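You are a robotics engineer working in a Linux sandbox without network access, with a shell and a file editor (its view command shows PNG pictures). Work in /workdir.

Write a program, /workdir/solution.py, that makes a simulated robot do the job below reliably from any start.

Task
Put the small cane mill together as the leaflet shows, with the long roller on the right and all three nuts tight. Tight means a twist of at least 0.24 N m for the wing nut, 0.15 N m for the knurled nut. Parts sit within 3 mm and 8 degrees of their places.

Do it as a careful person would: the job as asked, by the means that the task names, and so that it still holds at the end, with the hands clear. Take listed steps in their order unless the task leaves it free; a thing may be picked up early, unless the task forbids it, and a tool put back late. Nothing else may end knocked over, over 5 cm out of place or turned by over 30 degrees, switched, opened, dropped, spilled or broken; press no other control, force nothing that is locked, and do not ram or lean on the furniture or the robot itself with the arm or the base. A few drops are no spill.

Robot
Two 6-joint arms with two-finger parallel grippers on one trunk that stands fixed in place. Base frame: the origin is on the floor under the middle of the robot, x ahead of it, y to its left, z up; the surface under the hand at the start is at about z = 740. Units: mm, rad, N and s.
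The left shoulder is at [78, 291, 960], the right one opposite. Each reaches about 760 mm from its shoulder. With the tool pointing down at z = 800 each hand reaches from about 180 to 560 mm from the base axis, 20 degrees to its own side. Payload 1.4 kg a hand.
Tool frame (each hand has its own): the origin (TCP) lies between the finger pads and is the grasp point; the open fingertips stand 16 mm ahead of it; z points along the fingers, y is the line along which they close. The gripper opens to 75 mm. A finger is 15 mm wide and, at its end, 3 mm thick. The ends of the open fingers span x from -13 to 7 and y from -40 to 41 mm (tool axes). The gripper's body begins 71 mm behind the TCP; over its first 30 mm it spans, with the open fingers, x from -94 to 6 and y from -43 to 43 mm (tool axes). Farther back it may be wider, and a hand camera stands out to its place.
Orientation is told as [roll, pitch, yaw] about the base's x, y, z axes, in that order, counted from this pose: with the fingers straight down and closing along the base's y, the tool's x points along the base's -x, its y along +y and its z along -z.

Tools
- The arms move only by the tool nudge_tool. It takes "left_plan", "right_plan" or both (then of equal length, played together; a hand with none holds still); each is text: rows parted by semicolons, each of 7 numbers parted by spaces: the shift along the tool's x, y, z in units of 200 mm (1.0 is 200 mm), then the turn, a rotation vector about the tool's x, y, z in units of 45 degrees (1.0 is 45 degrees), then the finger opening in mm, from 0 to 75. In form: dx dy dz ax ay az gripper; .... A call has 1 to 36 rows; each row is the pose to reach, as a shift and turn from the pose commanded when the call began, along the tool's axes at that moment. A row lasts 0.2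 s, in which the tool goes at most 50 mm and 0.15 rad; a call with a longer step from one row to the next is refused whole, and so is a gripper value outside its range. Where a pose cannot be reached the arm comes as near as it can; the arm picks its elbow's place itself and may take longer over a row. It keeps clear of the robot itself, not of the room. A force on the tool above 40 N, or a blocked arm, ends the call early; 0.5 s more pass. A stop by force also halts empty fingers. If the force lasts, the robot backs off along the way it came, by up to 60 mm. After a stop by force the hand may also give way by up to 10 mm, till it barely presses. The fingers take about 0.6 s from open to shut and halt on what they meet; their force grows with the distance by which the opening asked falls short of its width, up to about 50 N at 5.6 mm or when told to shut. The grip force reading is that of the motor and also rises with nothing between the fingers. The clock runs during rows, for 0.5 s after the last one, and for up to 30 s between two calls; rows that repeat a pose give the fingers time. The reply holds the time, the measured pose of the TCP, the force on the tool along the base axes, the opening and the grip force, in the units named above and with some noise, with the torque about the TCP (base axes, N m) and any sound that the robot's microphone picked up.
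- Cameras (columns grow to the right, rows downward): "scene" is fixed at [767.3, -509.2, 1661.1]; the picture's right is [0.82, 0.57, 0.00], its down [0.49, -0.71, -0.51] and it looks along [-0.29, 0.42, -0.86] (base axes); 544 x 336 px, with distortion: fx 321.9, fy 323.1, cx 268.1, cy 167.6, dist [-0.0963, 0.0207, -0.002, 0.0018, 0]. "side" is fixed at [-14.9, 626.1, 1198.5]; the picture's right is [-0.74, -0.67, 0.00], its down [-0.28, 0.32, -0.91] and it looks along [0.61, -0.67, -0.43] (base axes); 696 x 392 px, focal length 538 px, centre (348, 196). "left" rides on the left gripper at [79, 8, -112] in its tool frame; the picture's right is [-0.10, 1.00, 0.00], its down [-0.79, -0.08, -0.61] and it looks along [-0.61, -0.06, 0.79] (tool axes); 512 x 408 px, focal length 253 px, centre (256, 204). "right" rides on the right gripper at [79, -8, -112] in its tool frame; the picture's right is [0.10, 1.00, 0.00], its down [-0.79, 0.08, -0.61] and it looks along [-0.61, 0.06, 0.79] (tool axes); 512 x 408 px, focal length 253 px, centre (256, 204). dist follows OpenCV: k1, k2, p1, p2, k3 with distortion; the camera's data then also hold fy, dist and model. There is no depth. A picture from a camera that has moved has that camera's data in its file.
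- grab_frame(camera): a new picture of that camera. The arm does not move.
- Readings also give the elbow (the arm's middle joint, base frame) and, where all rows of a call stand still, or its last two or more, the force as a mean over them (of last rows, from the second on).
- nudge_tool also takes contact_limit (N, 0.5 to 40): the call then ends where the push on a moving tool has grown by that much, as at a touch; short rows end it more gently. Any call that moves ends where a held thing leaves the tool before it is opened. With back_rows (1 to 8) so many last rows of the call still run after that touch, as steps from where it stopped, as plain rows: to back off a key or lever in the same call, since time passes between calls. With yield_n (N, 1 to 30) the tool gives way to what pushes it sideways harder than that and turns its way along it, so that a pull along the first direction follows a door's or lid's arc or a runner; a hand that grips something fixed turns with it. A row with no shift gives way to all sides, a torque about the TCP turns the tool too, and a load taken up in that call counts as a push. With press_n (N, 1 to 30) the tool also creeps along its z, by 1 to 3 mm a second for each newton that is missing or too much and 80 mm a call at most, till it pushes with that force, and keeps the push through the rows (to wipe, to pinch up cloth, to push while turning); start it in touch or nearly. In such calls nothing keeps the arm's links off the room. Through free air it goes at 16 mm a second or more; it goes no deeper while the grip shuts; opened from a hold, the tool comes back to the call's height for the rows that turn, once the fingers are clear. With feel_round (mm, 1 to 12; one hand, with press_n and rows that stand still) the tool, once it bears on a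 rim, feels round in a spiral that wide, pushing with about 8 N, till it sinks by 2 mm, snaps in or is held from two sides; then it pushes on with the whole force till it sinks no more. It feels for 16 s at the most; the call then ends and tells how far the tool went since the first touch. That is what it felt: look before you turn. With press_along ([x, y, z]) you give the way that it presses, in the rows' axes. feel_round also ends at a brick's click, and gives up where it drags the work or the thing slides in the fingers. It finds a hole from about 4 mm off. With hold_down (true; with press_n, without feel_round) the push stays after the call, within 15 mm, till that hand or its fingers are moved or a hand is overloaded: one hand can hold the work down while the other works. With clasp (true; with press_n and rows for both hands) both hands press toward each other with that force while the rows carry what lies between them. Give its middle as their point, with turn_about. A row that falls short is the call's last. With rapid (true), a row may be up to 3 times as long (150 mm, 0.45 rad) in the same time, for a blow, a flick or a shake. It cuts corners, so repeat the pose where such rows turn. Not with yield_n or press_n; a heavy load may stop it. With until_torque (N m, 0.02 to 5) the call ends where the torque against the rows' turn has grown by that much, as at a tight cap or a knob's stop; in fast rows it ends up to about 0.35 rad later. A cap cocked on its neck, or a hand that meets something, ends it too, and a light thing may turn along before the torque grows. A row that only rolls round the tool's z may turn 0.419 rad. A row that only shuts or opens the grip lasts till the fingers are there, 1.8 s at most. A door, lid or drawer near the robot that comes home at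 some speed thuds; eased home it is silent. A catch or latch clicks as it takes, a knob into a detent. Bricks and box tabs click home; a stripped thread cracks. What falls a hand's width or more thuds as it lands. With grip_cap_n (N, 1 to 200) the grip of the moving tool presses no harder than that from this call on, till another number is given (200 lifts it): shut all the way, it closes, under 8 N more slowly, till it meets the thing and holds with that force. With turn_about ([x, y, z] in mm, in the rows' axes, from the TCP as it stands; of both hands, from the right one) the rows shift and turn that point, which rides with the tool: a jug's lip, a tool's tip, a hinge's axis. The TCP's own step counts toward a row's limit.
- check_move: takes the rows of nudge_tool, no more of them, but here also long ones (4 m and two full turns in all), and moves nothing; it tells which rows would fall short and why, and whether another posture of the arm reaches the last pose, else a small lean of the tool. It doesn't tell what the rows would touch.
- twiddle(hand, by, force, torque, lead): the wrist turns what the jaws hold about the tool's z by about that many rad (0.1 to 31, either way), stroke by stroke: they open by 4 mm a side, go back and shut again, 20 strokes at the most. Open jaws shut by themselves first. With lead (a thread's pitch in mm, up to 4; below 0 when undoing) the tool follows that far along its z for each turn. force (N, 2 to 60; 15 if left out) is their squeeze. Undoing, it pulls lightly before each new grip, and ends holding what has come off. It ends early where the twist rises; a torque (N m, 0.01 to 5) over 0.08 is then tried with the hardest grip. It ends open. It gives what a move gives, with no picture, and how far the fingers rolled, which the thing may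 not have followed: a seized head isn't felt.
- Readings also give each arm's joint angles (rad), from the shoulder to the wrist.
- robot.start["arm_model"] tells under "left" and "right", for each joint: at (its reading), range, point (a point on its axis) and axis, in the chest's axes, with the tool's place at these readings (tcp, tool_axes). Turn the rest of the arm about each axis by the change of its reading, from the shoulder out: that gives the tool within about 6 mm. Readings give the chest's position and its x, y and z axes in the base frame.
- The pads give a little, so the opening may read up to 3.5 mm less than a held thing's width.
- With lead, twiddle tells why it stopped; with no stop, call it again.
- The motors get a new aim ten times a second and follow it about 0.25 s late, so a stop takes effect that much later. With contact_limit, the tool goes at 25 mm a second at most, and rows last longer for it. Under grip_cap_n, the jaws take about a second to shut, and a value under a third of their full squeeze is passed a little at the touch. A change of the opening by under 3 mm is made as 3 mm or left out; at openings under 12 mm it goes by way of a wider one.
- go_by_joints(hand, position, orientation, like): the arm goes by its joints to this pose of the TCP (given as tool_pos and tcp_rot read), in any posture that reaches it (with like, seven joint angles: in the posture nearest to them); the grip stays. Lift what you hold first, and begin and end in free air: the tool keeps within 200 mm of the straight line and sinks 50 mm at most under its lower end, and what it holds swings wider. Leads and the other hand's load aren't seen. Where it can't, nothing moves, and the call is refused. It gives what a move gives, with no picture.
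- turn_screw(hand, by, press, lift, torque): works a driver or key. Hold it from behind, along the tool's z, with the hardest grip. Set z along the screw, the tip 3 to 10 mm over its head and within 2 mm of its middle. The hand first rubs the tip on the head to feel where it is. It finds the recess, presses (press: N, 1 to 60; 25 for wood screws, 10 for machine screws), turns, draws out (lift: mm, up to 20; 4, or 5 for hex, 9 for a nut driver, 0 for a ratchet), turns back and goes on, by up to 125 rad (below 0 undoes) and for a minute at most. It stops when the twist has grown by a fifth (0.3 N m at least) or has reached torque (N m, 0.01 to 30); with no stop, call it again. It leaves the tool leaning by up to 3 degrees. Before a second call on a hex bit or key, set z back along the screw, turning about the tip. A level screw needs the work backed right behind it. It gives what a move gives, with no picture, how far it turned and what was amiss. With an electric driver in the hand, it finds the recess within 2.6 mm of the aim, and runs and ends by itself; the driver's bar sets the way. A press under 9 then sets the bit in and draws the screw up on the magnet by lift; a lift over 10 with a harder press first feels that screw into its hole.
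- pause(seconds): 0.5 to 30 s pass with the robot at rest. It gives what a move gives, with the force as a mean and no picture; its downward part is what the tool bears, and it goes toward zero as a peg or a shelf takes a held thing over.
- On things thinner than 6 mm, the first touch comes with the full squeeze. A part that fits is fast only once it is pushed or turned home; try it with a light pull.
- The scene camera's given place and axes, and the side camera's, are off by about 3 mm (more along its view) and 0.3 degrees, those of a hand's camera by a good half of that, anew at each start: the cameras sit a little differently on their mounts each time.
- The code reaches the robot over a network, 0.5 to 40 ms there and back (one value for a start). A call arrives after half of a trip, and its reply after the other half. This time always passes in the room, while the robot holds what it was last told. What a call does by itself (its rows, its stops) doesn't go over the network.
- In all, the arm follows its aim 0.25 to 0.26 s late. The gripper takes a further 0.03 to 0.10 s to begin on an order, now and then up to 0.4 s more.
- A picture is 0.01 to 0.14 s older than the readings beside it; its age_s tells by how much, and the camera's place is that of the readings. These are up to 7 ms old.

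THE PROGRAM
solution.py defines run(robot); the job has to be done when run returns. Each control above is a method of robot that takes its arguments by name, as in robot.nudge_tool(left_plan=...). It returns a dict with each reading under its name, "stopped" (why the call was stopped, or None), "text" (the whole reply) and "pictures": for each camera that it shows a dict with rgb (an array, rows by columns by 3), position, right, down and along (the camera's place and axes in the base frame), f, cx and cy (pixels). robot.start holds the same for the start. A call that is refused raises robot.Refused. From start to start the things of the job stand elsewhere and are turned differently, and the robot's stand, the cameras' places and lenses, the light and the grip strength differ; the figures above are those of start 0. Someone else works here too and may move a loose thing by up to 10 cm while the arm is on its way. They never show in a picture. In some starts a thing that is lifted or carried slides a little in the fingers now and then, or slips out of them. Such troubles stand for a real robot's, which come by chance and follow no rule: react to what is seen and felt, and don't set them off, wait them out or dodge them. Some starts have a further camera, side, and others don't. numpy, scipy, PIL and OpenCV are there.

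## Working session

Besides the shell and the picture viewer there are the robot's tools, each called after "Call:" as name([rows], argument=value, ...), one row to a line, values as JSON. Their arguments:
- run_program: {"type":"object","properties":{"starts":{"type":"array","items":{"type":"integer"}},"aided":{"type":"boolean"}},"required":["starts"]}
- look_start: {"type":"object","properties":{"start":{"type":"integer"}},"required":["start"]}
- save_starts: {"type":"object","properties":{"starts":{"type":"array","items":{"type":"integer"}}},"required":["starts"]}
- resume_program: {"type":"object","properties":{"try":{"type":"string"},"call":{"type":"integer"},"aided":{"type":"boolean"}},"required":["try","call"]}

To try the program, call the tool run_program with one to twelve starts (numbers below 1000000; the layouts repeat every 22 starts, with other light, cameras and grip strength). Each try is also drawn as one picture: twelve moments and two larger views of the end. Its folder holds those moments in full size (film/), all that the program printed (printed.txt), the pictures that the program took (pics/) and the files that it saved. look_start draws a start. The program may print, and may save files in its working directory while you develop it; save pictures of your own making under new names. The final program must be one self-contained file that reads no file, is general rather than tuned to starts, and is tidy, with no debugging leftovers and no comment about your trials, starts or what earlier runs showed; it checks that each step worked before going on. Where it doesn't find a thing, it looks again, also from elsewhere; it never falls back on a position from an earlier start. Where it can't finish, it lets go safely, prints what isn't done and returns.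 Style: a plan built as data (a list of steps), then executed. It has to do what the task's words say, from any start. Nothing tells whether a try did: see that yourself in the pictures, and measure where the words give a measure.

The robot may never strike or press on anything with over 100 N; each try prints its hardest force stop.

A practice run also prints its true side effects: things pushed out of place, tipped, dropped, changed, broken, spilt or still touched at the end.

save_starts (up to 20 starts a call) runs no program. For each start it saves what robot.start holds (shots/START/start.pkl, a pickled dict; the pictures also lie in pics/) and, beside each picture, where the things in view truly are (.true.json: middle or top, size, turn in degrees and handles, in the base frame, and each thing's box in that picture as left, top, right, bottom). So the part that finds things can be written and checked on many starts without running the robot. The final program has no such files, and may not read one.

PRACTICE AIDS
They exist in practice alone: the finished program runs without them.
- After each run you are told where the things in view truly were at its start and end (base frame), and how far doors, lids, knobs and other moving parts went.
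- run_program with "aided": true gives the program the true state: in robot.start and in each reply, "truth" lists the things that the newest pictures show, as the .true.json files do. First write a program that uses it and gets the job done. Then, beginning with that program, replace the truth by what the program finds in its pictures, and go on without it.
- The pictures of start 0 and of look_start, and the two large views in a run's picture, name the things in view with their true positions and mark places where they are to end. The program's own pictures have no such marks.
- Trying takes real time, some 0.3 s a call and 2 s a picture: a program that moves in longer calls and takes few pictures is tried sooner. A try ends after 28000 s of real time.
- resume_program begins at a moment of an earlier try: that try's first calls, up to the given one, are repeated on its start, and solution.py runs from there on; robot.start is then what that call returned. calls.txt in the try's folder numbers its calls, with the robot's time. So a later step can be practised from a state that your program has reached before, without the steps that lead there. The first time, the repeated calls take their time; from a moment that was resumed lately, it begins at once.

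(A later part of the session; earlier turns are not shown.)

```bash
cd /workdir && cat src/20_shapes.py && cat src/60_world.py
```

```text
# ------------------------------------------------------------------------------------ shapes

class Shape:
    """A rigid body as a union of convex solids, with the edges that show on it."""

    def __init__(self, spacing=1.0):
        self.spacing = spacing
        self.solids, self.colours, self.creases, self.flanks = [], [], [], []
        self.colour, self.telltale = None, (np.inf, -np.inf)

    def paint(self, colour):
        self.colour = colour
        return self

    def told_by(self, radius, height):
        """Its edges within this radius and above this height tell it from a thing that looks alike."""
        self.telltale = radius, height
        return self

    def solid(self, points):
        self.solids.append(np.asarray(points, float))
        self.colours.append(self.colour)
        return self

    def steps(self, length):
        count = max(1, round(length / self.spacing))
        return (np.arange(count) + 0.5) / count

    def crease(self, points, tangents, face_a, face_b):
        self.creases.append(np.stack(np.broadcast_arrays(points, tangents, face_a, face_b), 1))

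    def line(self, a, b, face_a, face_b):
        a, b = np.array(a, float), np.array(b, float)
        self.crease(a + self.steps(np.linalg.norm(b - a))[:, None] * (b - a), unit(b - a), face_a, face_b)

    def circle(self, radius, centre, slope, facing):
        angle = 2 * np.pi * self.steps(2 * np.pi * radius)
        out = np.c_[np.cos(angle), np.sin(angle), 0 * angle]
        side = facing * UP if slope is None else unit(out + slope * UP)
        self.crease(centre + radius * out, np.cross(UP, out), side, facing * UP)

    def prism(self, outline, z0, z1, frame=np.eye(4)):
        """The outline is convex and runs anticlockwise."""
        low, high = (apply(frame, [(x, y, z) for x, y in outline]) for z in (z0, z1))
        top = frame[:3, 2]
        side = unit(np.cross(low - np.roll(low, 1, 0), top))
        for i in range(len(outline)):
            self.line(high[i - 1], high[i], side[i], top)
            self.line(low[i - 1], low[i], side[i], -top)
            self.line(low[i - 1], high[i - 1], side[i - 1], side[i])
        return self.solid(np.r_[low, high])

    def box(self, xs, ys, z0, z1):
        (x0, x1), (y0, y1) = sorted(xs), sorted(ys)
        return self.prism([(x0, y0), (x1, y0), (x1, y1), (x0, y1)], z0, z1)

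    def lathe(self, profile, at=(0, 0)):
        """A convex turned body; the profile lists (height, radius) from the bottom up."""
        ring = [(np.cos(a), np.sin(a)) for a in np.arange(20) * np.pi / 10]
        slopes = []
        for (z0, r0), (z1, r1) in zip(profile, profile[1:]):
            t = self.steps(z1 - z0)
            slopes.append((r0 - r1) / (z1 - z0))
            self.flanks.append(np.stack(np.broadcast_arrays(*at, z0 + t * (z1 - z0), r0 + t * (r1 - r0), slopes[-1]), 1))
        for end, facing in ((0, -1), (-1, 1)):
            self.circle(profile[end][1], np.r_[at, profile[end][0]], slopes[end], facing)
        return self.solid([(at[0] + r * c, at[1] + r * s, z) for z, r in profile for c, s in ring])

    def rod(self, radius, z0, z1, at=(0, 0)):
        return self.lathe([(z0, radius), (z1, radius)], at)

    def hole(self, radius, z, at=(0, 0), facing=1):
        self.circle(radius, np.r_[at, z], None, facing)
        return self

    def band(self, radius, z):
        """A line that runs round a rod."""
        self.circle(radius, z * UP, 0, 1)
        self.creases[-1][:, 3] = self.creases[-1][:, 2]
        return self

    def rounded(self):
        """The last edge is a blunt one, which shows only as an outline."""
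        self.creases[-1][:, 2:] *= -1
        return self

    def square_hole(self, half, z):
        corners = [(half, half, z), (-half, half, z), (-half, -half, z), (half, -half, z)]
        for i in range(4):
            self.line(corners[i - 1], corners[i], UP, UP)
        return self

    def finish(self):
        """Works out the solids' planes and skin, and drops the edges that are buried or flush."""
        hulls = [ConvexHull(points) for points in self.solids]
        planes = [np.unique(hull.equations.round(4), axis=0) for hull in hulls]
        self.planes = np.vstack(planes).astype(np.float32)
        self.first = np.cumsum([0] + [len(p) for p in planes[:-1]])
        corners = np.vstack(self.solids)
        self.low, self.high = corners.min(0), corners.max(0)
        self.centre = (self.low + self.high) / 2
        self.radius = np.linalg.norm(corners - self.centre, axis=1).max()
        self.girth = np.linalg.norm(corners[:, :2], axis=1).max()
        trunk = (solid for solid, colour in zip(self.solids, self.colours) if colour == self.colours[0])
        self.heart = max(trunk, key=lambda solid: np.ptp(solid, axis=0).prod()).mean(0)
        skin = np.vstack([cover(hull.points[face]) for hull in hulls for face in hull.simplices])
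        self.skin = thinned(skin, 2 + self.spacing)
        self.skin = self.skin[self.depth(self.skin) > -0.5]
        self.flanks = np.vstack([np.zeros((0, 5)), *self.flanks])
        self.creases = np.vstack([np.zeros((0, 4, 3)), *self.creases])
        points, tangents, face_a, face_b = self.creases.transpose(1, 0, 2)
        across = unit(np.cross(tangents, face_a))
        filled = sum(self.depth(points + 0.6 * (np.cos(a) * face_a + np.sin(a) * across)) < 0
                     for a in (np.arange(12) + 0.5) * np.pi / 6)
        drawn = (face_a * face_b).sum(1) > 0.999
        self.creases = self.creases[drawn | ((filled != 6) & (filled < 11))]
        return self

    def probes(self):
        """Points spread through the body, by colour."""
        probes = {}
        for solid, colour in zip(self.solids, self.colours):
            hull = ConvexHull(solid.mean(0) + np.maximum(0.75, 1 - 10 / np.ptp(solid, axis=0)) * (solid - solid.mean(0)))
            probes.setdefault(colour, []).extend(np.vstack([cover(hull.points[face]) for face in hull.simplices]))
        return {colour: thinned(np.array(points), 2 + np.sqrt(len(self.skin)) / 4) for colour, points in probes.items()}

    def resting(self, R):
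        """The pose in which the body, so turned, rests on the ground with its heart over the origin."""
        return pose(-np.r_[R[:2] @ self.heart, (np.vstack(self.solids) @ R[2]).min()], R)

    def jolts(self, T, sigmas):
        """Errors of these sizes along and about the room's axes through the heart, as columns in the body's axes."""
        return adjoint(pose(self.heart, T[:3, :3].T)) * sigmas

    def depth(self, points):
        """About the distance of each point from the body; negative inside it."""
        return np.maximum.reduceat(points @ self.planes[:, :3].T + self.planes[:, 3], self.first, axis=1).min(1)

    def gap(self, points, reach):
        """The least distance of the points from the body, as far as it is under the reach."""
        near = points[((points > self.low - reach) & (points < self.high + reach)).all(1)]
        return self.depth(near.astype(np.float32)).min(initial=reach)

    def hides(self, points, eye, grow=-0.25):
        """Which of the points this body, grown by so much, hides from the eye."""
        hidden = np.zeros(len(points), bool)
        rays, centre = unit(points - eye), self.centre - eye
        near = np.flatnonzero(centre @ centre - (rays @ centre) ** 2 < (self.radius + 2 * abs(grow)) ** 2)
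        if len(near):
            start = (self.planes[:, :3] @ eye + self.planes[:, 3] - grow).astype(np.float32)
            rate = (points[near] - eye).astype(np.float32) @ self.planes[:, :3].T
            cross = -start / np.where(rate == 0, 1e-9, rate)
            enter = np.maximum.reduceat(np.where(rate < 0, cross, 0), self.first, axis=1)
            leave = np.minimum.reduceat(np.where(rate >= 0, cross, 1), self.first, axis=1)
            hidden[near] = (enter < leave).any(1)
        return hidden

    def edges(self, eye):
        """Points and tangents of the creases and outlines that face the eye."""
        points, tangents, face_a, face_b = self.creases.transpose(1, 0, 2)
        sight = unit(eye - points)
        facing = np.maximum((sight * face_a).sum(1), (sight * face_b).sum(1)) > 0.04
        found = [(points[facing], tangents[facing])]
        x, y, z, radius, slope = self.flanks.T
        grazing = (radius - slope * (eye[2] - z)) / np.hypot(eye[0] - x, eye[1] - y)
        shows = abs(grazing) < 0.95
        for side in (1, -1):
            angle = np.arctan2(eye[1] - y, eye[0] - x) + side * np.arccos(np.clip(grazing, -1, 1))
            out = np.c_[np.cos(angle), np.sin(angle), 0 * angle]
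            found.append(((np.c_[x, y, z] + radius[:, None] * out)[shows], unit(UP - slope[:, None] * out)[shows]))
        return tuple(np.vstack(each) for each in zip(*found))


def cover(triangle, spacing=2.5):
    """Points all over a triangle."""
    a, b, c = min((np.roll(triangle, k, 0) for k in range(3)), key=lambda t: np.linalg.norm(t[1] - t[2]))
    along = np.linspace(0, 1, int(np.linalg.norm(b - a) / spacing) + 2)[:, None, None]
    across = np.linspace(0, 1, int(np.linalg.norm(c - b) / spacing) + 2)[:, None]
    return (a + along * (b - a + across * (c - b))).reshape(-1, 3)


def thinned(points, spacing):
    return points[np.unique(np.round(points / spacing) @ [1, 1e3, 1e6], return_index=True)[1]]


def both(half):
    return -half, half


def mill_shape():
    """The bolted base: x points away from its spout and the origin lies on the table."""
    s = Shape(2.5).paint('green')
    s.box(both(49.1), both(114.4), 0, 8.1).box(both(35.3), both(103.1), 8.1, 39.5)
    s.box((32.4, 35.9), both(63.8), 39.5, 47).box((-83.3, -35.3), both(31.3), 24.8, 39.6)
    s.box((-83.8, -80.2), both(31.8), 39.6, 47.2).rod(18.5, 39.6, 48.2, (-59.1, 0)).hole(15.05, 48.2, (-59.1, 0))
    for k in both(1):
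        s.box(both(35.9), (60.3 * k, 63.8 * k), 39.5, 47).box((-35.9, -32.4), (28.2 * k, 63.8 * k), 39.5, 47)
        s.box((-83.8, -35.9), (28.2 * k, 31.8 * k), 39.6, 47.2)
        s.rod(13.9, 39.5, 51.3, (0, 24 * k)).hole(9.35, 51.3, (0, 24 * k))
        s.lathe([(39.5, 14), (118.2, 10.8)], (0, 85.1 * k))
    for k in both(1):
        s.paint('steel').rod(3.9, 118.2, 142.7, (0, 85.1 * k))
    return s


def strainer_shape():
    s = Shape().paint('steel').lathe([(0, 13), (1.5, 14.5)]).rod(14.5, 1.5, 27).band(14.5, 6)
    return s.lathe([(27, 14.5), (30, 11.5)])


def roller_shape(square_top):
    s = Shape(1.5).paint('steel').rod(5.5, 0, 14).rod(21.8, 14, 69.3).rounded().rod(5.5, 69.3, 83.4)
    return s.box(both(4.1), both(4.1), 83.4, square_top)


def plate_shape():
    s = Shape(1.5).paint('green').box(both(100), both(16), 0, 10)
    for k in both(1):
        s.hole(6.3, 10, (24 * k, 0)).hole(4.45, 10, (85.1 * k, 0))
    return s


def gear_shape():
    s = Shape().paint('red').rod(19.65, 0, 8.2).box(both(8.5), both(8.5), 8.2, 18.1).square_hole(4.8, 18.1)
    for k in range(12):
        s.prism([(18.65, -3.2), (27.1, -0.8), (27.1, 0.8), (18.65, 3.2)], 0, 8.2, flat_pose(yaw=k * np.pi / 6))
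    return s


def crank_shape():
    s = Shape(1.5).paint('black').box(both(10), both(10), 0, 13.2).square_hole(5.4, 13.2)
    s.box((10, 111.2), both(5.5), 0, 9.3)
    return s.paint('wood').lathe([(9.3, 6.6), (22, 11.2), (47, 11.2), (59, 8)], (102.1, 0))


def wing_nut_shape():
    s = Shape().paint('steel').lathe([(0, 9.0), (10.6, 7.6)]).hole(4, 10.6)
    for yaw in (0, np.pi):
        s.prism([(7, 0.9), (14.1, 8), (18.15, 13.8), (18, 20.5), (11.9, 20.6), (7, 10.6)], -1.8, 1.8,
                pose(R=rot_z(yaw) @ rot([QUARTER, 0, 0])))
    return s


def rest_shape():
    s = Shape(2).paint('wood')
    for k in both(1):
        s.box((54.4 * k, 65.9 * k), both(29.6), 0, 12)
    return s


# Sections through a finger of the shut gripper, from the tip back: z, near x, far x, inner y, outer y.
FINGER = [(15.8, 5.7, -2.8, 0.05, 2.45), (3.8, 5.9, -14.7, 0.05, 4.6), (-12.7, 6.1, -29.3, 0.85, 7.5),
          (-36.3, 6.4, -51.3, 2.5, 17.1), (-50, 6.6, -91, 3.4, 22.7), (-66, 6.6, -91, 3.4, 25)]


def finger_shape(side):
    """The finger on this side of the tool's y; its edges are the outline that the hand camera sees."""
    s = Shape(1.5)
    rings = np.array([[(far, side * inner, z), (near, side * outer, z), (near, side * inner, z), (far, side * outer, z)]
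                      for z, near, far, inner, outer in FINGER])
    for a, b in zip(rings, rings[1:]):
        s.solid(np.r_[a, b])
    for a, b in zip(rings, rings[1:4]):
        for corner in (0, 1):
            s.line(a[corner], b[corner], (1, 0, 0), (1, 0, 0))
    return s.solid(list(itertools.product((-92, 7), (-22 * side, 25 * side), (-72, -62))))


def palm_shape():
    """The gripper's body and the wrist motor behind it."""
    s = Shape(4)
    for xs, ys, zs in (((-94, 7), 43, (-95, -71)), ((-74, -12), 30, (-140, -95)), ((-135, -14), 31, (-200, -136))):
        s.solid(list(itertools.product(xs, both(ys), zs)))
    return s


def camera_shape():
    """The hand camera and its stalk, in the tool's axes."""
    housing = list(itertools.product(both(12), both(22), both(12)))
    s = Shape(3).solid(apply(pose((92, 0, -128), rot([0, -38 * DEG, 0])), housing))
    return s.solid(list(itertools.product((-14, 82), both(14), (-136, -120))))


HOLES = [(-36, 0, 8), (36, 0, 8)]
SHAPES = {
    'mill': mill_shape(),
    'strainer': strainer_shape(),
    'bush': Shape().paint('brass').rod(8.45, 0, 10.7).rod(12.9, 10.7, 20).hole(7.3, 20).hole(6.1, 0, facing=-1).told_by(9, 19),
    'short roller': roller_shape(102).told_by(9, 95),
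    'long roller': roller_shape(113.8).rod(2.75, 113.8, 127).told_by(9, 104),
    'plate': plate_shape(),
    'wing nut': wing_nut_shape(),
    'gear': gear_shape(),
    'crank': crank_shape(),
    'knurled nut': Shape().paint('brass').rod(12.7, 0.7, 14).hole(3, 14).told_by(9, 13),
    'block': Shape(3).paint('wood').box(both(70), both(30), 0, 22).hole(6.3, 22, HOLES[0][:2]).hole(6.3, 22, HOLES[1][:2]),
    'rest': rest_shape(),
    'finger -': finger_shape(-1),
    'finger +': finger_shape(1),
    'palm': palm_shape(),
    'camera': camera_shape(),
}
for shape in SHAPES.values():
    shape.finish()


# ------------------------------------------------------------------------------------- world

# How each kind of thing stands: its heights over the table, the turn after which it looks the same,
# the share of its edges that must show for it to count as found, and the ways in which it may lie
# after a fall: its lean in degrees about an axis, and the lean to which one carry turns it back.
Stance = namedtuple('Stance', 'heights period share falls', defaults=[()])
Fall = namedtuple('Fall', 'lean turned axis', defaults=[np.array([0, 1, 0])])
ALONG = np.array([1, 0, 0])
TOPPLED = [Fall(74, 90), Fall(90, 0), Fall(107, 90)]
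STANCES = {
    'mill': Stance([0], 4 * QUARTER, 0.34),
    'plate': Stance([12, 0], 2 * QUARTER, 0.45),
    'crank': Stance([0], 4 * QUARTER, 0.38, [Fall(89, 12, ALONG), Fall(89, 12, -ALONG)]),
    'gear': Stance([0], QUARTER, 0.2),
< truncated lines 321-328 >
..., ['gear'], ['long roller', 'short roller'], ['bush', 'knurled nut'],
              ['strainer', 'wing nut']]
NUDGE = np.array([3, 3, 0.5, 0.02, 0.02, 0.15])
SLIP = np.array([2.5, 0.2, 2.5, 0.01, 0.08, 0.02])
Find = namedtuple('Find', 'merit pose')


def standing(shape, T, position=3.0, yaw=0.1):
    """The uncertainty of a body that rests on the table; a fallen one may lean on something."""
    rise, lean = (1.5, 0.07) if fallen(T) else (0.25, 0.003)
    return shape.jolts(T, [position, position, rise, lean, lean, yaw])


def lies(kind, falls):
    """The poses in which a thing may rest on the origin, with or without those after a fall."""
    stance = STANCES[kind]
    return ([pose(height * UP) for height in stance.heights]
            + [SHAPES[kind].resting(rot(fall.lean * DEG * fall.axis)) for fall in stance.falls if falls])


def lie_of(thing, turned=False):
    """The pose in which a thing would rest on the origin as it lies now, or once turned back."""
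    fall = min([Fall(0, 0), *STANCES[thing.kind].falls],
               key=lambda fall: (abs(fall.lean * DEG - lean_of(thing.pose)), -np.cross(UP, fall.axis) @ thing.pose[2, :3]))
    return thing.shape.resting(rot((fall.turned if turned else fall.lean) * DEG * fall.axis))


def yaws(kind, step, lie=np.eye(4)):
    """Turns about the upright, a step apart, that cover all the looks of a thing which lies so."""
    period = STANCES[kind].period if abs(lie[2, 2]) > 0.999 else 2 * np.pi
    return np.linspace(0, period, max(1, round(period / step)), endpoint=False)


def best_fit(fits):
    return max(fits, key=lambda fit: fit.share + fit.telltale / 2 if fit else -1)


class World:
    """What is known of the table and the hands, kept up to date by pictures."""

    GRAIN = np.diag(np.square([0.08] * 3 + [0.0015] * 3))
    LIKELY, SURE = 0.22, 0.34
    MISSING = 3

    def __init__(self, robot, kinds):
        self.robot, self.belief = robot, Belief()
        self.left, self.right = self.arms = [Arm(robot, self.belief, side) for side in ('left', 'right')]
        self.left.partner, self.right.partner = self.right, self.left
        self.mill, self.rest, self.block = (Thing(self.belief, kind) for kind in ('mill', 'rest', 'block'))
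        self.things, self.lost = [], [Thing(self.belief, kind) for kind in kinds]
        self.tried, self.steadying = [], None

    @property
    def fitted(self):
        return {thing.seat: thing for thing in self.things if thing.parent is self.mill}

    def loose(self, kind):
        return [thing for thing in self.things if thing.kind == kind and thing.parent is None]

    def on_mill(self, thing):
        """A thing's pose in the mill's axes."""
        return inverse(self.mill.pose) @ thing.pose

    def admit(self, thing, parent, T, sigmas):
        thing.put(parent, T, sigmas)
        self.things += [thing] * (thing not in self.things)
        self.lost = [each for each in self.lost if each is not thing]
        thing.misses = 0

    def stand(self, thing, T):
        self.admit(thing, None, T, standing(thing.shape, T))

    def lose(self, thing):
        """What falls at the mill may knock other parts off it."""
        if thing.parent and np.linalg.norm(self.on_mill(thing)[:2, 3]) < 150:
            for part in self.fitted.values():
                part.misses = self.MISSING
        thing.put(None, thing.pose, [0] * 6)
        self.things.remove(thing)
        self.lost.append(thing)

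    # following things

    def fitter(self, picture, shape, but=None):
        bodies = picture.hands + [(thing.shape, thing.pose) for thing in self.things if thing is not but]
        return Fitter(picture, shape, bodies)

    def shoot(self, arm, but=None):
        """A new picture from this arm's camera, placed by the fingers and the standing things that it shows."""
        arm.catch_up()
        picture = Picture(self.robot.grab_frame(camera=arm.side)['pictures'][arm.side], arm.camera)
        if not arm.held:
            for finger in arm.fingers:
                self.sight(picture, finger)
        self.refresh(picture)
        for thing in self.things:
            if thing is not but and not isinstance(thing.parent, Arm):
                self.share_shown(picture, thing, self.sight(picture, thing))
        return picture

    def refresh(self, picture):
        picture.fix()
        picture.hands = [(part.shape, part.pose) for arm in self.arms for part in arm.parts
                         if part.kind != 'camera' or arm.camera is not picture.camera]

    def doubt(self, picture, thing):
        """The covariance of a thing's pose as this picture's camera sees it."""
        rows = self.belief.relation(thing, picture.camera)
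        return rows @ self.belief.spread @ rows.T + self.GRAIN

    def match(self, picture, thing, turn=0.0, jolt=np.zeros((6, 6)), widest=np.inf):
        """Fits a thing to the picture near where it is expected."""
        spread = self.doubt(picture, thing) + jolt @ jolt.T
        return self.fitter(picture, thing.shape, thing).fit(thing.pose @ flat_pose(yaw=turn), spread, widest)

    def learn(self, picture, thing, fit):
        if fit and fit.share > self.LIKELY:
            self.belief.observe(thing, picture.camera, inverse(picture.pose) @ fit.pose, self.doubt(picture, thing), fit.spread)
            self.refresh(picture) if picture.hands else picture.fix()
        return fit

    def sight(self, picture, thing):
        """Learns from a thing's edges if they are there; returns the fit, or None if too little shows."""
        return self.learn(picture, thing, self.match(picture, thing))

    def track(self, picture, thing, jolt):
        """Fits a thing that may have been moved along the jolt's columns; also tells whether it was."""
        steady = self.match(picture, thing)
        for scale in (1, 2.5):
            moved = steady and self.match(picture, thing, jolt=scale * jolt)
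            if moved and moved.share > max(self.SURE, steady.share + 0.15):
                self.belief.loosen(thing.slot, scale * jolt)
                return moved, True
            if not steady or steady.share > self.SURE:
                break
        return steady, False

    def follow_held(self, picture, thing, settled):
        """A held thing's own camera shows whether it has slid, but cannot well tell how far off it is."""
        slip = adjoint(inverse(thing.local) @ pose(NIB)) * SLIP
        if not settled:
            self.belief.loosen(thing.slot, np.c_[slip / 8, np.diag([0.3] * 3 + [0.005] * 3)])
        fit, slid = self.track(picture, thing, slip)
        if slid or not settled:
            self.learn(picture, thing, fit)
            sight = unit(apply(inverse(thing.pose), picture.eye) - thing.shape.centre)
            self.belief.loosen(thing.slot, np.r_[1.2 * sight, 0, 0, 0][:, None])
        return fit

    def follow_turned(self, picture, thing, jolt):
        """Finds a thing again that may be turned by any angle."""
        self.belief.loosen(thing.slot, jolt)
        turns = yaws(thing.kind, 15 * DEG) if thing.shape.girth < 40 and not fallen(thing.pose) else [0]
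        fit = best_fit(self.match(picture, thing, turn) for turn in turns)
        if fit and fit.share > self.LIKELY:
            turn = wrap(yaw_of(inverse(thing.pose) @ fit.pose), STANCES[thing.kind].period or 1e-6)
            thing.local = thing.local @ flat_pose(yaw=turn)
        return self.sight(picture, thing)

    def look(self, arm, thing, settled=True):
        """Takes a picture and learns from it, last about this thing; returns the share of its edges that showed."""
        picture, nudge = self.shoot(arm, thing), thing.shape.jolts(thing.pose, NUDGE)
        if thing.parent is arm:
            fit = self.follow_held(picture, thing, settled)
        elif isinstance(thing.parent, Arm):
            self.belief.loosen(thing.slot, [0.1] * 3 + [0.002] * 3)
            fit = self.sight(picture, thing)
        elif not settled:
            fit = self.follow_turned(picture, thing, [0, 0, 0, 0, 0, 0.15] if thing.parent else nudge)
        elif thing.parent:
            fit = self.sight(picture, thing)
        else:
            fit = self.learn(picture, thing, self.track(picture, thing, nudge)[0])
        return self.share_shown(picture, thing, fit)

    def share_shown(self, picture, thing, fit):
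        """Also counts the misses of a thing in plain view; the mill's own edges must not pass for those of a part."""
        if fit and fit.share > self.LIKELY:
            if thing.shape.colours[0] == 'green' or self.fitter(picture, thing.shape, thing).greenness(fit.pose) < 0.5:
                thing.misses = 0
                return fit.share
        thing.misses += bool(fit and fit.count > 50)
        return 0

    # finding things

    def charts(self, pictures):
        """Each picture's colour maps, with what is known already left out."""
        masks = (sum(picture.outline(*body) for body in self.fitter(picture, None).screens) for picture in pictures)
        return [picture.colours(cv2.dilate(mask, np.ones((3, 3))) > 0) for picture, mask in zip(pictures, masks)]

    def votes(self, kind, lie, pictures, charts):
        """The poses at which the colours of a thing that lies so best stand out in the pictures, each with its score."""
        shape = SHAPES[kind]
        probes = {colour: apply(lie, points) for colour, points in shape.probes().items()}
        girth = np.linalg.norm(apply(lie, np.vstack(shape.solids))[:, :2], axis=1).max()
        colour, points = next(iter(probes.items()))
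        middle = points[:, 2].mean() * UP
        core = {colour: points[np.argsort(np.linalg.norm(points - middle, axis=1))[:6]]}
        ring = {colour: middle + [(girth + 12) * rot_z(a)[0] for a in np.arange(10) * np.pi / 5]}

        def vote(spots, yaw, probes):
            evidence = np.vstack([picture.sample(chart[colour], spots, points @ rot_z(-yaw))
                                  for picture, chart in zip(pictures, charts) for colour, points in probes.items()])
            return evidence.sum(0) / (abs(evidence).sum(0) + 0.5 * len(evidence) / len(pictures))

        def contrast(spots):
            return vote(spots, 0, core) > np.maximum(vote(spots, 0, ring) + 0.4, 0)

        spots = np.vstack([part[contrast(part)] for part in np.array_split(bench(max(3, shape.radius / 25)), 4)])[:20000]
        if not len(spots):
            return
        turns = yaws(kind, 8 / girth, lie)
        scores = np.array([vote(spots, yaw, probes) for yaw in turns])
        best, turn = scores.max(0) - 0.3 * (vote(spots, 0, ring) + 0.8), turns[scores.argmax(0)]
        for _ in range(7):
            k = best.argmax()
            if best[k] > 0.15:
                yield best[k], flat_pose(*spots[k], turn[k]) @ lie
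            best[np.linalg.norm(spots - spots[k], axis=1) < 1.3 * girth] = -1

    def find_mill(self, picture):
        """Looks for the mill's base, which then tells every later picture where its camera is."""
        for _, guess in itertools.islice(self.votes('mill', np.eye(4), [picture], self.charts([picture])), 2):
            self.mill.put(None, guess, standing(self.mill.shape, guess, 25, 0.15))
            fit = self.match(picture, self.mill, widest=8)
            if fit and fit.share > STANCES['mill'].share:
                self.learn(picture, self.mill, fit)
                self.things.append(self.mill)
                return True
        return False

    def judge(self, kind, vote, guess, pictures):
        """Fits a thing of this kind near the guess in the clearest pictures; None if it is not there."""
        shape, heart = SHAPES[kind], apply(guess, SHAPES[kind].heart)
        if any(thing.shape.depth(apply(inverse(thing.pose), [heart])) < 0 for thing in self.things):
            return None

        def fit_near(fitter, T, position, yaw):
            root = standing(shape, T, position, yaw)
            return fitter.fit(T, root @ root.T)

        fitters = [self.fitter(picture, shape) for picture in pictures]
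        fitters.sort(key=lambda fitter: -len(fitter.visible(guess)[0]) / np.linalg.norm(fitter.picture.eye - heart))
        turns, play = (yaws(kind, 15 * DEG, guess), 0.12) if shape.girth < 40 else ([0], 0.05)
        spread = 3.5 + fallen(guess) * shape.radius / 12
        best = best_fit(fit_near(fitters[0], swung(guess, heart, turn), spread, play) for turn in turns)
        if not best:
            return None
        fits = [best, *filter(None, (fit_near(fitter, best.pose, 2, 0.05) for fitter in fitters[1:3]))]
        counts = [fit.count for fit in fits]
        share, telltale = np.average([(fit.share, fit.telltale) for fit in fits], 0, counts)
        merit = share * sum(counts) / (sum(counts) + 30) + (telltale + vote) / 2 - 0.05 * fallen(guess)
        return Find(merit, upright(best.pose)) if share > STANCES[kind].share else None

    def search(self, pictures):
        """Looks for the lost things in the pictures, the big ones first; those seen before may have fallen over."""
        for kinds in LOOKALIKES:
            wanted, sites = [thing for thing in self.lost if thing.kind in kinds], []
            charts = wanted and self.charts(pictures)
            for kind in sorted({thing.kind for thing in wanted}):
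                shape, seen = SHAPES[kind], any(thing.kind == kind and thing.position.any() for thing in wanted)
                finds = (self.judge(kind, *candidate, pictures)
                         for lie in lies(kind, seen) for candidate in self.votes(kind, lie, pictures, charts))
                for find in sorted(filter(None, finds), key=lambda find: -find.merit):
                    near = (site for site in sites for other in site.values()
                            if np.linalg.norm(apply(find.pose - other.pose, shape.heart)[:2]) < 1.4 * shape.girth)
                    site = next(near, {})
                    sites += [site] * (not site)
                    site.setdefault(kind, find)
            merits = [[site[thing.kind].merit if thing.kind in site else 0 for site in sites] for thing in wanted]
            for row, column in zip(*linear_sum_assignment(merits, maximize=True)) if sites else ():
                if merits[row][column]:
                    self.stand(wanted[row], sites[column][wanted[row].kind].pose)
                    self.add_stand(wanted[row])

    def add_stand(self, thing):
        """At first the plate lies on a rest and the two rollers stand in a block."""
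        rollers = [roller.position for roller in self.loose('long roller') + self.loose('short roller')]
        if thing.kind == 'plate' and thing.position[2] > TABLE + 6 and self.rest not in self.things:
            self.stand(self.rest, shifted(thing.pose, -12 * UP))
        elif len(rollers) == 2 and self.block not in self.things:
            middle, (dx, dy, _) = np.mean(rollers, 0), rollers[1] - rollers[0]
            self.stand(self.block, flat_pose(*middle[:2], TABLE, np.arctan2(dy, dx)))
```

```bash
cd /workdir && sed -n 8,28p src/60_world.py && sed -n 275,307p src/60_world.py && cat src/75_grips.py
```

```text
ALONG = np.array([1, 0, 0])
TOPPLED = [Fall(74, 90), Fall(90, 0), Fall(107, 90)]
STANCES = {
    'mill': Stance([0], 4 * QUARTER, 0.34),
    'plate': Stance([12, 0], 2 * QUARTER, 0.45),
    'crank': Stance([0], 4 * QUARTER, 0.38, [Fall(89, 12, ALONG), Fall(89, 12, -ALONG)]),
    'gear': Stance([0], QUARTER, 0.2),
    'long roller': Stance([8], QUARTER, 0.33, TOPPLED),
    'short roller': Stance([8], QUARTER, 0.33, TOPPLED),
    'bush': Stance([0], 0, 0.38, [Fall(68, 0), Fall(90, 12), Fall(180, 104)]),
    'knurled nut': Stance([0], 0, 0.38, [Fall(90, 25)]),
    'strainer': Stance([0], 0, 0.38, [Fall(90, 15), Fall(180, 105)]),
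    'wing nut': Stance([0], 2 * QUARTER, 0.35, [Fall(109, 35, ALONG)]),
}
LOOKALIKES = [['plate'], ['crank'], ['gear'], ['long roller', 'short roller'], ['bush', 'knurled nut'],
              ['strainer', 'wing nut']]
NUDGE = np.array([3, 3, 0.5, 0.02, 0.02, 0.15])
SLIP = np.array([2.5, 0.2, 2.5, 0.01, 0.08, 0.02])
Find = namedtuple('Find', 'merit pose')


        return Find(merit, upright(best.pose)) if share > STANCES[kind].share else None

    def search(self, pictures):
        """Looks for the lost things in the pictures, the big ones first; those seen before may have fallen over."""
        for kinds in LOOKALIKES:
            wanted, sites = [thing for thing in self.lost if thing.kind in kinds], []
            charts = wanted and self.charts(pictures)
            for kind in sorted({thing.kind for thing in wanted}):
                shape, seen = SHAPES[kind], any(thing.kind == kind and thing.position.any() for thing in wanted)
                finds = (self.judge(kind, *candidate, pictures)
                         for lie in lies(kind, seen) for candidate in self.votes(kind, lie, pictures, charts))
                for find in sorted(filter(None, finds), key=lambda find: -find.merit):
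                    near = (site for site in sites for other in site.values()
                            if np.linalg.norm(apply(find.pose - other.pose, shape.heart)[:2]) < 1.4 * shape.girth)
                    site = next(near, {})
                    sites += [site] * (not site)
                    site.setdefault(kind, find)
            merits = [[site[thing.kind].merit if thing.kind in site else 0 for site in sites] for thing in wanted]
            for row, column in zip(*linear_sum_assignment(merits, maximize=True)) if sites else ():
                if merits[row][column]:
                    self.stand(wanted[row], sites[column][wanted[row].kind].pose)
                    self.add_stand(wanted[row])

    def add_stand(self, thing):
        """At first the plate lies on a rest and the two rollers stand in a block."""
        rollers = [roller.position for roller in self.loose('long roller') + self.loose('short roller')]
        if thing.kind == 'plate' and thing.position[2] > TABLE + 6 and self.rest not in self.things:
            self.stand(self.rest, shifted(thing.pose, -12 * UP))
        elif len(rollers) == 2 and self.block not in self.things:
            middle, (dx, dy, _) = np.mean(rollers, 0), rollers[1] - rollers[0]
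            self.stand(self.block, flat_pose(*middle[:2], TABLE, np.arctan2(dy, dx)))


# ------------------------------------------------------------------------------------- grips

# Where the fingertips go on a thing, the tool's headings that come to the same there, the width that
# the fingers meet and how far that may vary, the tilts in degrees that keep the hand off the rest of
# it, how far the fingertips reach past the point, and the tool's roll.  All is in the thing's own axes.
Grip = namedtuple('Grip', 'point headings width leeway tilts depth roll', defaults=[3.5, range(0, 71, 5), 0, 0])
ROUND, SQUARE = tuple(np.arange(24) * 15 * DEG), tuple(np.arange(4) * QUARTER)
GRIPS = {
    'strainer': [Grip((0, 0, 17), ROUND, 28.6)],
    'bush': [Grip((0, 0, 16.3), ROUND, 25.2)],
    'short roller': [Grip((0, 0, 88), SQUARE, 8.2)],
    'long roller': [Grip((0, 0, 92), SQUARE, 8.2)],
    'plate': [Grip((0, 0, 3), SQUARE[::2], 32, tilts=range(45, 71, 5))],
    'wing nut': [Grip((0, 0, 4), SQUARE[::2], 15.5)],
    'gear': [Grip((0, 0, 14), SQUARE, 17)],
    'crank': [Grip((42, 0, 4), (0,), 11, tilts=range(20, 71, 5)), Grip((42, 0, 4), (np.pi,), 11)],
    'knurled nut': [Grip((0, 0, 4), ROUND, 25)],
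}
KNOB_GRIPS = [Grip((102.1, 0, 31), (heading,), 22.4, depth=6) for heading in ROUND]
# These will do for moving a thing on the table, but are not exact enough for fitting it.
ROUGH_GRIPS = {
    'plate': [Grip((0, 0, 3), SQUARE[::2], 32)],
    'gear': [Grip((0, 0, 14), ROUND, 21, 7)],
    'crank': KNOB_GRIPS,
}
FROM_ABOVE, FROM_BELOW = range(-125, 126, 5), range(140, 236, 5)
BARREL = [Grip((0, 0, 45), ROUND, 43.6, 3.5, range(-180, 180, 5), 8),
          Grip((0, 0, 41.6), tuple(np.arange(72) * 5 * DEG), 55.3, 3.5, both(90), -9, QUARTER)]
FALLEN_GRIPS = {
    'strainer': [Grip((0, 0, 20), ROUND, 28.6, 3.5, FROM_ABOVE, 5), Grip((0, 0, 10), ROUND, 28.6, 3.5, FROM_BELOW, 5)],
    'bush': [Grip((0, 0, 15.5), ROUND, 25.2, 3.5, FROM_ABOVE, 4), Grip((0, 0, 4), ROUND, 16.5, 3.5, FROM_BELOW, 3.5)],
    'short roller': BARREL,
    'long roller': BARREL,
    'wing nut': [Grip((0, 0, 16), (QUARTER, -QUARTER), 36, 3.5, FROM_ABOVE, 2)],
    'crank': [Grip((102.1, 0, 34), (heading,), 22.4, 3.5, FROM_ABOVE, 4) for heading in ROUND],
    'knurled nut': [Grip((0, 0, 8), ROUND, 25, 3.5, FROM_ABOVE, 3)],
}
WEIGHTS = {'short roller': 5.5, 'long roller': 5.6, 'plate': 4.0, 'crank': 1.3, 'gear': 0.8, 'bush': 0.4}
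GAPE = 18
Hold = namedtuple('Hold', 'arm grip tilt')
Carry = namedtuple('Carry', 'cost arm grip tilt tool goal', defaults=[None] * 5)


def table_grips(thing):
    return FALLEN_GRIPS[thing.kind] if fallen(thing.pose) else GRIPS[thing.kind] + ROUGH_GRIPS.get(thing.kind, [])


@functools.cache
def tool_poses(grip):
    """All the tilts of a grip, and the tool's poses for them."""
    ways = list(itertools.product(grip.headings, grip.tilts))
    poses = [grip_pose(grip.point, heading, tilt * DEG) @ flat_pose(z=grip.depth, yaw=grip.roll) for heading, tilt in ways]
    return np.array([tilt for _, tilt in ways]), np.array(poses)


class Place:
    """The ways to hold a thing that stands at one of these poses, and what each costs."""

    def __init__(self, world, thing, poses, grips, care=1, rise=40):
        self.rooms = {(arm, width): Room(world, arm, width + GAPE, thing, alone=True)
                      for arm in world.arms for width in {grip.width for grip in grips}}
        self.options, self.chosen, self.poses, self.grips = {}, {}, poses, grips
        for arm, grip, S in itertools.product(world.arms, grips, poses):
            tilts, tools = tool_poses(grip)
            tools, across = S @ tools, rot_z(bearing(arm, apply(S, grip.point)))[:, 1]
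            usable = (abs(tilt_of(tools) - 16 * DEG) < 55 * DEG) & (abs(tools[:, 2, 1]) < 0.55)
            usable &= tools[:, :3, 1] @ across > -0.2
            for tilt, T in zip(tilts[usable], tools[usable]):
                failures = sum(tried.arm is arm and abs(tried.tilt - tilt) < 8 for tried in world.tried)
                cost = care * max(strain(arm, T), strain(arm, shifted(T, rise * UP))) + 0.5 * failures ** 2
                if cost < np.inf:
                    cost += ((tilt_of(T) - 0.4) / 0.4) ** 2 / 2 + (T[2, 1] / 0.2) ** 2
                    self.options.setdefault(Hold(arm, grip, tilt), []).append((cost, T))

    def least(self, hold):
        return min(cost for cost, _ in self.options[hold])

    def best(self, hold):
        """The cost, with the room round the hand counted in, and the tool's pose."""
        if hold not in self.chosen:
            self.chosen[hold] = cheapest(self.options[hold], self.rooms[hold.arm, hold.grip.width].crowding)
        return self.chosen[hold]


def place_of(world, thing, grips):
    """A thing may seem to be sunk into the table, which must not keep the fingers from it."""
    T = upright(thing.pose)
    sunk = max(0, TABLE - apply(T, thing.shape.skin)[:, 2].min())
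    return Place(world, thing, [shifted(T, sunk * UP)], grips)


def plan_carry(start, end):
    """The best way to carry a thing from one place to another; the tool's pose is in the thing's axes."""
    def extra(hold):
        return sum(place.best(hold)[0] - place.least(hold) for place in (start, end))

    cost, hold = cheapest([(start.least(hold) + end.least(hold), hold) for hold in start.options if hold in end.options], extra)
    if hold is None:
        return Carry(np.inf)
    tool = inverse(start.poses[0]) @ start.best(hold)[1]
    return Carry(cost, *hold, tool, end.best(hold)[1] @ inverse(tool))


def plan_hold(place):
    """The best way to hold a thing where it is."""
    carry = plan_carry(place, place)
    if not carry.arm:
        raise Trouble('no hand can get at it')
    return carry


def free_spots(world, thing, lie):
    """Poses with room round them in which a thing that lies so can be put down, the handiest first."""
    if 'roller' in thing.kind and not fallen(lie):
        holes = [world.block.pose @ pose(hole) for hole in HOLES]
        taken = [other.position for other in world.things if other is not thing]
        return (T for T in holes if cdist([T[:3, 3]], taken).min() > 20)
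    room, handy = Room(world, world.left, ignore=thing, alone=True), 330 if fallen(thing.pose) else 390
    spots = [flat_pose(x, y, TABLE, yaw) @ lie
             for x in range(340, 560, 50) for y in range(-420, 421, 60) for yaw in yaws(thing.kind, 30 * DEG, lie)]

    def remoteness(T):
        middle = apply(T, thing.shape.centre)
        reach = min(np.linalg.norm((middle - arm.linkage.foot)[:2]) for arm in world.arms)
        return abs(reach - handy) + 0.3 * np.linalg.norm(middle - thing.position)

    spots = sorted((T for T in spots if np.linalg.norm(T[:3, 3] - thing.position) > 25), key=remoteness)
    return (T for T in spots if room.gap(thing.shape, T) > 30)


def plan_relay(world, thing, end, bound):
    """The first leg of a carry by way of the table, if both legs together cost less than the bound."""
    start, best = place_of(world, thing, table_grips(thing)), None
    for count, T in enumerate(free_spots(world, thing, lie_of(thing))):
        if best and bound < 4 + count / 6:
            break
        onward = plan_carry(Place(world, thing, [T], end.grips), end).cost
        leg = onward < bound and plan_carry(start, Place(world, thing, [T], start.grips))
        if leg and leg.cost + onward < bound:
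            best, bound = leg, leg.cost + onward
    return best


def plan_next(world, thing, end, may_relay):
    """The next carry on a thing's way to this place, and whether it gets there; what has fallen is first turned back."""
    if fallen(thing.pose):
        spots = itertools.islice(free_spots(world, thing, lie_of(thing, True)), 150)
        end = Place(world, thing, list(spots), table_grips(thing))
    carry = plan_carry(place_of(world, thing, end.grips), end)
    leg = may_relay and carry.cost > 8 and plan_relay(world, thing, end, carry.cost - 4)
    if not leg and not carry.arm:
        raise Trouble(f'no hand can carry the {thing.kind} on')
    return leg or carry, not leg and not fallen(thing.pose)


Sweep = namedtuple('Sweep', 'arm first last tilt')
NUT_GAPE = {'wing nut': 54, 'knurled nut': 44}


def nut_hold(world, seat, heading, tilt):
    """The fingertips go low on the nut, but stay clear of what lies under it."""
    height = (seat.tight + np.clip(world.on_mill(world.fitted[seat])[2, 3], seat.tight, seat.place[2])) / 2 + 6
    return grip_pose(apply(world.mill.pose, (*seat.place[:2], height)), heading, tilt)


def plan_sweep(world, seat, arms):
    """The arm, tilt and run of headings with which a nut is best turned."""
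    options, nut = [], world.fitted[seat]
    for arm, tilt in itertools.product(arms, np.array([26, 32, 38, 46, 54]) * DEG):
        room = Room(world, arm, NUT_GAPE[nut.kind], nut, alone=not world.steadying)
        headings = bearing(arm, nut.position) + np.arange(60, -61, -5) * DEG
        tools = [nut_hold(world, seat, heading, tilt) for heading in headings]
        free = [strain(arm, T) < 2.2 and (room.gaps(T)[0] > [0, 0, 12, 12]).all() for T in tools]
        for usable, run in itertools.groupby(zip(free, headings), lambda pair: pair[0]):
            run = [heading for _, heading in run]
            if usable and len(run) > 6:
                options.append((run[0] - run[-1] - 1.5 * abs(tilt - 32 * DEG), Sweep(arm, run[0], run[-1], tilt)))
    if not options:
        raise Trouble(f'no hand can turn the {nut.kind}')
    return max(options, key=lambda option: option[0])[1]
```

```bash
cd /workdir && cat src/80_handling.py && cat src/95_plan.py
```

```text
# ---------------------------------------------------------------------------------- handling

VIEWS = [
    [(470, -90), (430, -330), (620, -300), (470, 90), (430, 300), (620, 220)],
    [(330, -150), (600, -60), (600, -460), (380, -460), (330, 130), (640, 60), (570, 380), (350, 400)],
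]


def survey(world, views):
    """Looks at the table from these views, each a point and maybe a side and height; returns the things that turned up."""
    pictures, lost = [], world.lost
    for x, y, *details in views:
        arm = world.arms[int(y < 0)]
        park(world, arm.partner)
        if overlook(world, arm, np.array([x, y, TABLE]), *details):
            picture = world.shoot(arm)
            if world.things or world.find_mill(picture):
                pictures.append((picture, world.mill.pose))
    if pictures:
        world.search([picture.carry(world.mill.pose @ inverse(then)) for picture, then in pictures])
    return [thing for thing in lost if thing not in world.lost]


def find(world, kind):
    """Looks for the lost things of a kind where they were last and then all over, and for how they lie from close by."""
    places = [apply(thing.pose, thing.shape.heart)[:2] for thing in world.lost if thing.kind == kind and thing.position.any()]
    near = [[place + step for step in steps] for steps in ([(0, 0)], [(-70, 0), (50, -80), (50, 80)]) for place in places]
    for views in near + VIEWS:
        for thing in survey(world, views) if any(thing.kind == kind for thing in world.lost) else ():
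            world.lose(thing)
            survey(world, [(*apply(thing.pose, thing.shape.heart)[:2], side, 140) for side in (-60, 0, 60)])
    if not world.loose(kind):
        raise Trouble(f'the {kind} is nowhere to be seen')


def tool_on(thing, carry, rise=0):
    """The tool's pose for a grip on a standing thing, or so much above that."""
    level = upright(thing.pose)
    return shifted(level @ carry.tool, apply(thing.pose, carry.grip.point) - apply(level, carry.grip.point) + rise * UP)


def clearance(thing, point):
    """How far the fingertips must rise from this point of a thing to be well above it."""
    skin = (thing.shape.skin - point) @ thing.pose[:3, :3].T
    return skin[np.linalg.norm(skin[:, :2], axis=1) < 30, 2].max() + 16


def confirm(world, arm, thing, settled=True):
    least = 0 if thing.parent else 0.8 * STANCES[thing.kind].share
    if world.look(arm, thing, settled) <= least and world.look(arm, thing, False) <= least:
        if thing.parent is None:
            world.lose(thing)
        raise Trouble(f'the {thing.kind} is not where it was')


def inspect(world, thing, carry):
    """Takes a close look at a thing from well above."""
    park(world, carry.arm.partner)
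    travel(world, carry.arm, tool_on(thing, carry, clearance(thing, carry.grip.point) + 30), 75)
    confirm(world, carry.arm, thing, False)


def reach(world, thing, carry, opening):
    """Brings the open fingers exactly to the grip's point."""
    arm = carry.arm
    park(world, arm.partner)
    travel(world, arm, tool_on(thing, carry, clearance(thing, carry.grip.point) + carry.grip.depth), opening)
    confirm(world, arm, thing)
    arm.glide(tool_on(thing, carry, 16))
    for tolerance in (1.3, 1.6, 2, 2.5, 3, 3.5):
        arm.ease(tool_on(thing, carry))
        confirm(world, arm, thing)
        if np.linalg.norm(apply(arm.pose - tool_on(thing, carry), NIB)) < tolerance:
            return
    raise Trouble(f'the fingers do not get to the {thing.kind}')


def grasp(world, thing, carry):
    arm, grip = carry.arm, carry.grip
    reach(world, thing, carry, grip.width + GAPE + 4)
    arm.set_grip(0)
    width = arm.opening
    if abs(width - grip.width) > grip.leeway:
        if thing.parent is None:
            arm.release(max(width, grip.width) + GAPE)
            arm.lift(clearance(thing, grip.point) + 8)
            world.lose(thing)
        raise Trouble(f'the fingers shut to {width:.0f} mm on the {thing.kind}')


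def take(world, thing, carry):
    arm = carry.arm
    grasp(world, thing, carry)
    world.look(arm, thing)
    arm.held, arm.width, arm.origin = thing, arm.opening, upright(thing.pose)
    thing.hand_to(arm, [0.1] * 3 + [0.004] * 3)
    arm.bear(WEIGHTS.get(thing.kind, 0.1))
    arm.lift(35)
    check_held(world, arm, False)


def check_held(world, arm, settled=True):
    if arm.opening < arm.width / 2:
        raise Trouble(f'the {arm.held.kind} has slipped out of the fingers')
    if not world.look(arm, arm.held, settled) and not world.look(arm, arm.held, False):
        raise Trouble(f'the {arm.held.kind} does not show in the fingers')


def let_go(world, arm, parent, T, sigmas):
    """Opens the fingers on a thing that now stands at this pose, and rises clear of it."""
    thing = arm.held
    point = apply(inverse(thing.local), NIB)
    arm.bear(0)
    arm.release(arm.width + GAPE)
    arm.held = None
    world.admit(thing, parent, T, sigmas)
    arm.lift(clearance(thing, point) + 4)


def set_down(world, arm, T):
    """Puts the held thing down at this pose in the room; an upright roller goes into a hole of its block."""
    thing = arm.held
    if 'roller' in thing.kind and not fallen(T):
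        T = inverse(world.block.pose) @ T
        seat = Seat(thing.kind, HOLES[int(T[0, 3] > 0)], world.block.shape.high[2], Insertion.land)
        world.belief.loosen(world.block.slot, standing(world.block.shape, T, 2, 0.03))
        Insertion(world, arm, seat, flat_pose(*seat.place, yaw_of(T)), world.block).run()
        T = world.block.pose @ flat_pose(*seat.place, yaw_of(T))
    else:
        travel(world, arm, shifted(T, 25 * UP) @ inverse(thing.local))
        check_held(world, arm, False)
        arm.ease(shifted(T, 5 * UP) @ inverse(thing.local))
        arm.dip(thing.position[2] - T[2, 3] + 4, thing.position)
        T = shifted(T, (thing.position - T[:3, 3]) * [1, 1, 0])
    let_go(world, arm, None, T, standing(thing.shape, T))
    if fallen(arm.origin):
        world.lose(thing)
    else:
        confirm(world, arm, thing, False)


def fetch(world, kind, goals, rise):
    """Takes up a thing in a grip that suits a goal on the mill and the way down to it; returns the hand and that goal."""
    def end(thing):
        return Place(world, thing, [world.mill.pose @ goal for goal in goals], GRIPS[kind], 2, rise)

    def first_sight(thing):
        start = place_of(world, thing, table_grips(thing))
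        carry = plan_carry(start, end(thing))
        if not carry.arm:
            carry = plan_carry(start, start)
            carry = carry._replace(cost=carry.cost + 1e3)
        return carry, thing

    for carries_left in range(7, -1, -1):
        find(world, kind)
        carry, thing = min(map(first_sight, world.loose(kind)), key=lambda option: option[0].cost)
        if not carry.arm:
            world.lose(thing)
            raise Trouble(f'no hand reaches the {kind}')
        inspect(world, thing, carry)
        carry, last = plan_next(world, thing, end(thing), carries_left)
        goal = inverse(world.mill.pose) @ carry.goal
        world.tried.append(carry)
        take(world, thing, carry)
        if last:
            return carry.arm, flat_pose(*goals[0][:3, 3], yaw_of(goal))
        set_down(world, carry.arm, carry.goal)
        world.tried.pop()
    raise Trouble(f'the {kind} does not stay upright')


# -------------------------------------------------------------------------------------- plan

def take_stock(world):
    for arm in world.arms:
        arm.jump(arm.posture(parking(arm)))
    for views in VIEWS + VIEWS[:1]:
        if world.lost:
            survey(world, views)
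    if not world.things:
        raise Trouble('the mill is nowhere to be seen')


def withdraw(world, arm):
    """Takes an empty hand away, or puts back what it holds."""
    if arm.held and arm.opening < arm.width / 2:
        thing, arm.held = arm.held, None
        arm.bear(0)
        if thing.seat and np.linalg.norm(world.on_mill(thing)[:2, 3] - thing.seat.place[:2]) < 4:
            suppose_seated(world, thing)
        else:
            world.lose(thing)
    if arm.held:
        arm.relax()
        if arm.held.position[2] < TABLE + 180:
            arm.lift(45)
        set_down(world, arm, arm.origin)
    elif arm is world.steadying:
        free_crank(world)
    elif not parked(arm):
        arm.release(max(arm.grip, arm.opening + GAPE * (arm.grip == 0)))
    park(world, arm)


def recover(world):
    """After a trouble, frees both hands, the wider open one first; tells whether that worked."""
    arms = sorted(world.arms, key=lambda arm: -arm.grip)
    return any(all([attempt(world, withdraw, arm) for arm in arms]) for _ in range(3))


STRAINER = Seat('strainer', (-60, 0, 39.6), 48.2, Insertion.lower)
LEFT_BUSH = Seat('bush', (0, 24, 40.6), 51.3, Insertion.press)
RIGHT_BUSH = Seat('bush', (0, -24, 40.6), 51.3, Insertion.press)
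SHORT_ROLLER = Seat('short roller', (0, 24, 47), 61, Insertion.land, -30 * DEG)
LONG_ROLLER = Seat('long roller', (0, -24, 47), 61, Insertion.land, 45 * DEG)
PLATE = Seat('plate', (0, 0, 118.2), 174, Insertion.lower, QUARTER)
LEFT_WING_NUT = Seat('wing nut', (0, 85.1, 136), 142.7, Insertion.lower, 5 * DEG, tight=128.7)
RIGHT_WING_NUT = Seat('wing nut', (0, -85.1, 136), 142.7, Insertion.lower, 40 * DEG, tight=128.7)
LEFT_GEAR = Seat('gear', (0, 24, 130.4), 149, Insertion.lower, SHORT_ROLLER.yaw, SHORT_ROLLER)
RIGHT_GEAR = Seat('gear', (0, -24, 130.4), 174, Insertion.lower, LONG_ROLLER.yaw, LONG_ROLLER)
CRANK = Seat('crank', (0, -24, 149.4), 174, Insertion.lower, LONG_ROLLER.yaw, LONG_ROLLER)
KNURLED_NUT = Seat('knurled nut', (0, -24, 169), 174, Insertion.lower, tight=162.8)

# The torques are wrist readings, which include about 0.17 N m of the joints' own friction.
Step = namedtuple('Step', 'name action details', defaults=[()])
PLAN = [
    Step('find the mill and its parts', take_stock),
    Step('put the strainer into the spout', fit_part, [STRAINER]),
    Step('press in the left bush', fit_part, [LEFT_BUSH]),
    Step('see that the left bush is home', push_home, [LEFT_BUSH]),
    Step('press in the right bush', fit_part, [RIGHT_BUSH]),
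    Step('see that the right bush is home', push_home, [RIGHT_BUSH]),
    Step('stand the short roller on the left', fit_part, [SHORT_ROLLER]),
    Step('see that the short roller is upright', straighten, [SHORT_ROLLER]),
    Step('stand the long roller on the right', fit_part, [LONG_ROLLER]),
    Step('see that the long roller is upright', straighten, [LONG_ROLLER]),
    Step('see that the short roller is still upright', straighten, [SHORT_ROLLER]),
    Step('lay the bridge plate on', fit_part, [PLATE]),
    Step('put the left wing nut on', fit_part, [LEFT_WING_NUT]),
    Step('tighten the left wing nut', tighten, [LEFT_WING_NUT, 0.7]),
    Step('put the right wing nut on', fit_part, [RIGHT_WING_NUT]),
    Step('tighten the right wing nut', tighten, [RIGHT_WING_NUT, 0.7]),
    Step('put the left gear on', fit_part, [LEFT_GEAR]),
    Step('put the right gear on', fit_part, [RIGHT_GEAR]),
    Step('put the crank on', fit_part, [CRANK]),
    Step('put the knurled nut on', fit_part, [KNURLED_NUT]),
    Step('hold the crank and tighten the knurled nut', clamp_crank, [CRANK, KNURLED_NUT, 0.58]),
    Step('turn the crank as the leaflet shows it', turn_crank, [CRANK, KNURLED_NUT, 15 * DEG]),
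    Step('see that every part is still in its seat', review, [True]),
    Step('take the hands away', clear_hands),
]
ATTEMPTS = 6


def attempt(world, action, *details):
    """Tells whether the action went through."""
    try:
        action(world, *details)
        return True
    except (Trouble, world.robot.Refused, np.linalg.LinAlgError) as trouble:
        print(f'  {trouble}')
        return False


def carry_out(world, number):
    """Tries a step once; returns the number of the step that is due then, which is an earlier one if its part has come off."""
    step = PLAN[number]
    if attempt(world, step.action, *step.details):
        world.tried, number = [], number + 1
    elif not recover(world):
        raise Trouble('the hands do not come free')
    if not attempt(world, review):
        recover(world)
    undone = (k for k, step in enumerate(PLAN[:number]) if step.action is fit_part and step.details[0] not in world.fitted)
    return next(undone, number)


def run(robot):
    world = World(robot, [step.details[0].kind for step in PLAN if step.action is fit_part])
    number, tries = 0, Counter()
    try:
        while number < len(PLAN):
            tries[number] += 1
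            if tries[number] > ATTEMPTS:
                raise Trouble('this step keeps failing')
            print(PLAN[number].name)
            number = carry_out(world, number)
        print('The mill is put together.')
    except Trouble as trouble:
        recover(world)
        print(f'Giving up, as {trouble}. Not done: ' + '; '.join(step.name for step in PLAN[number:]))
```

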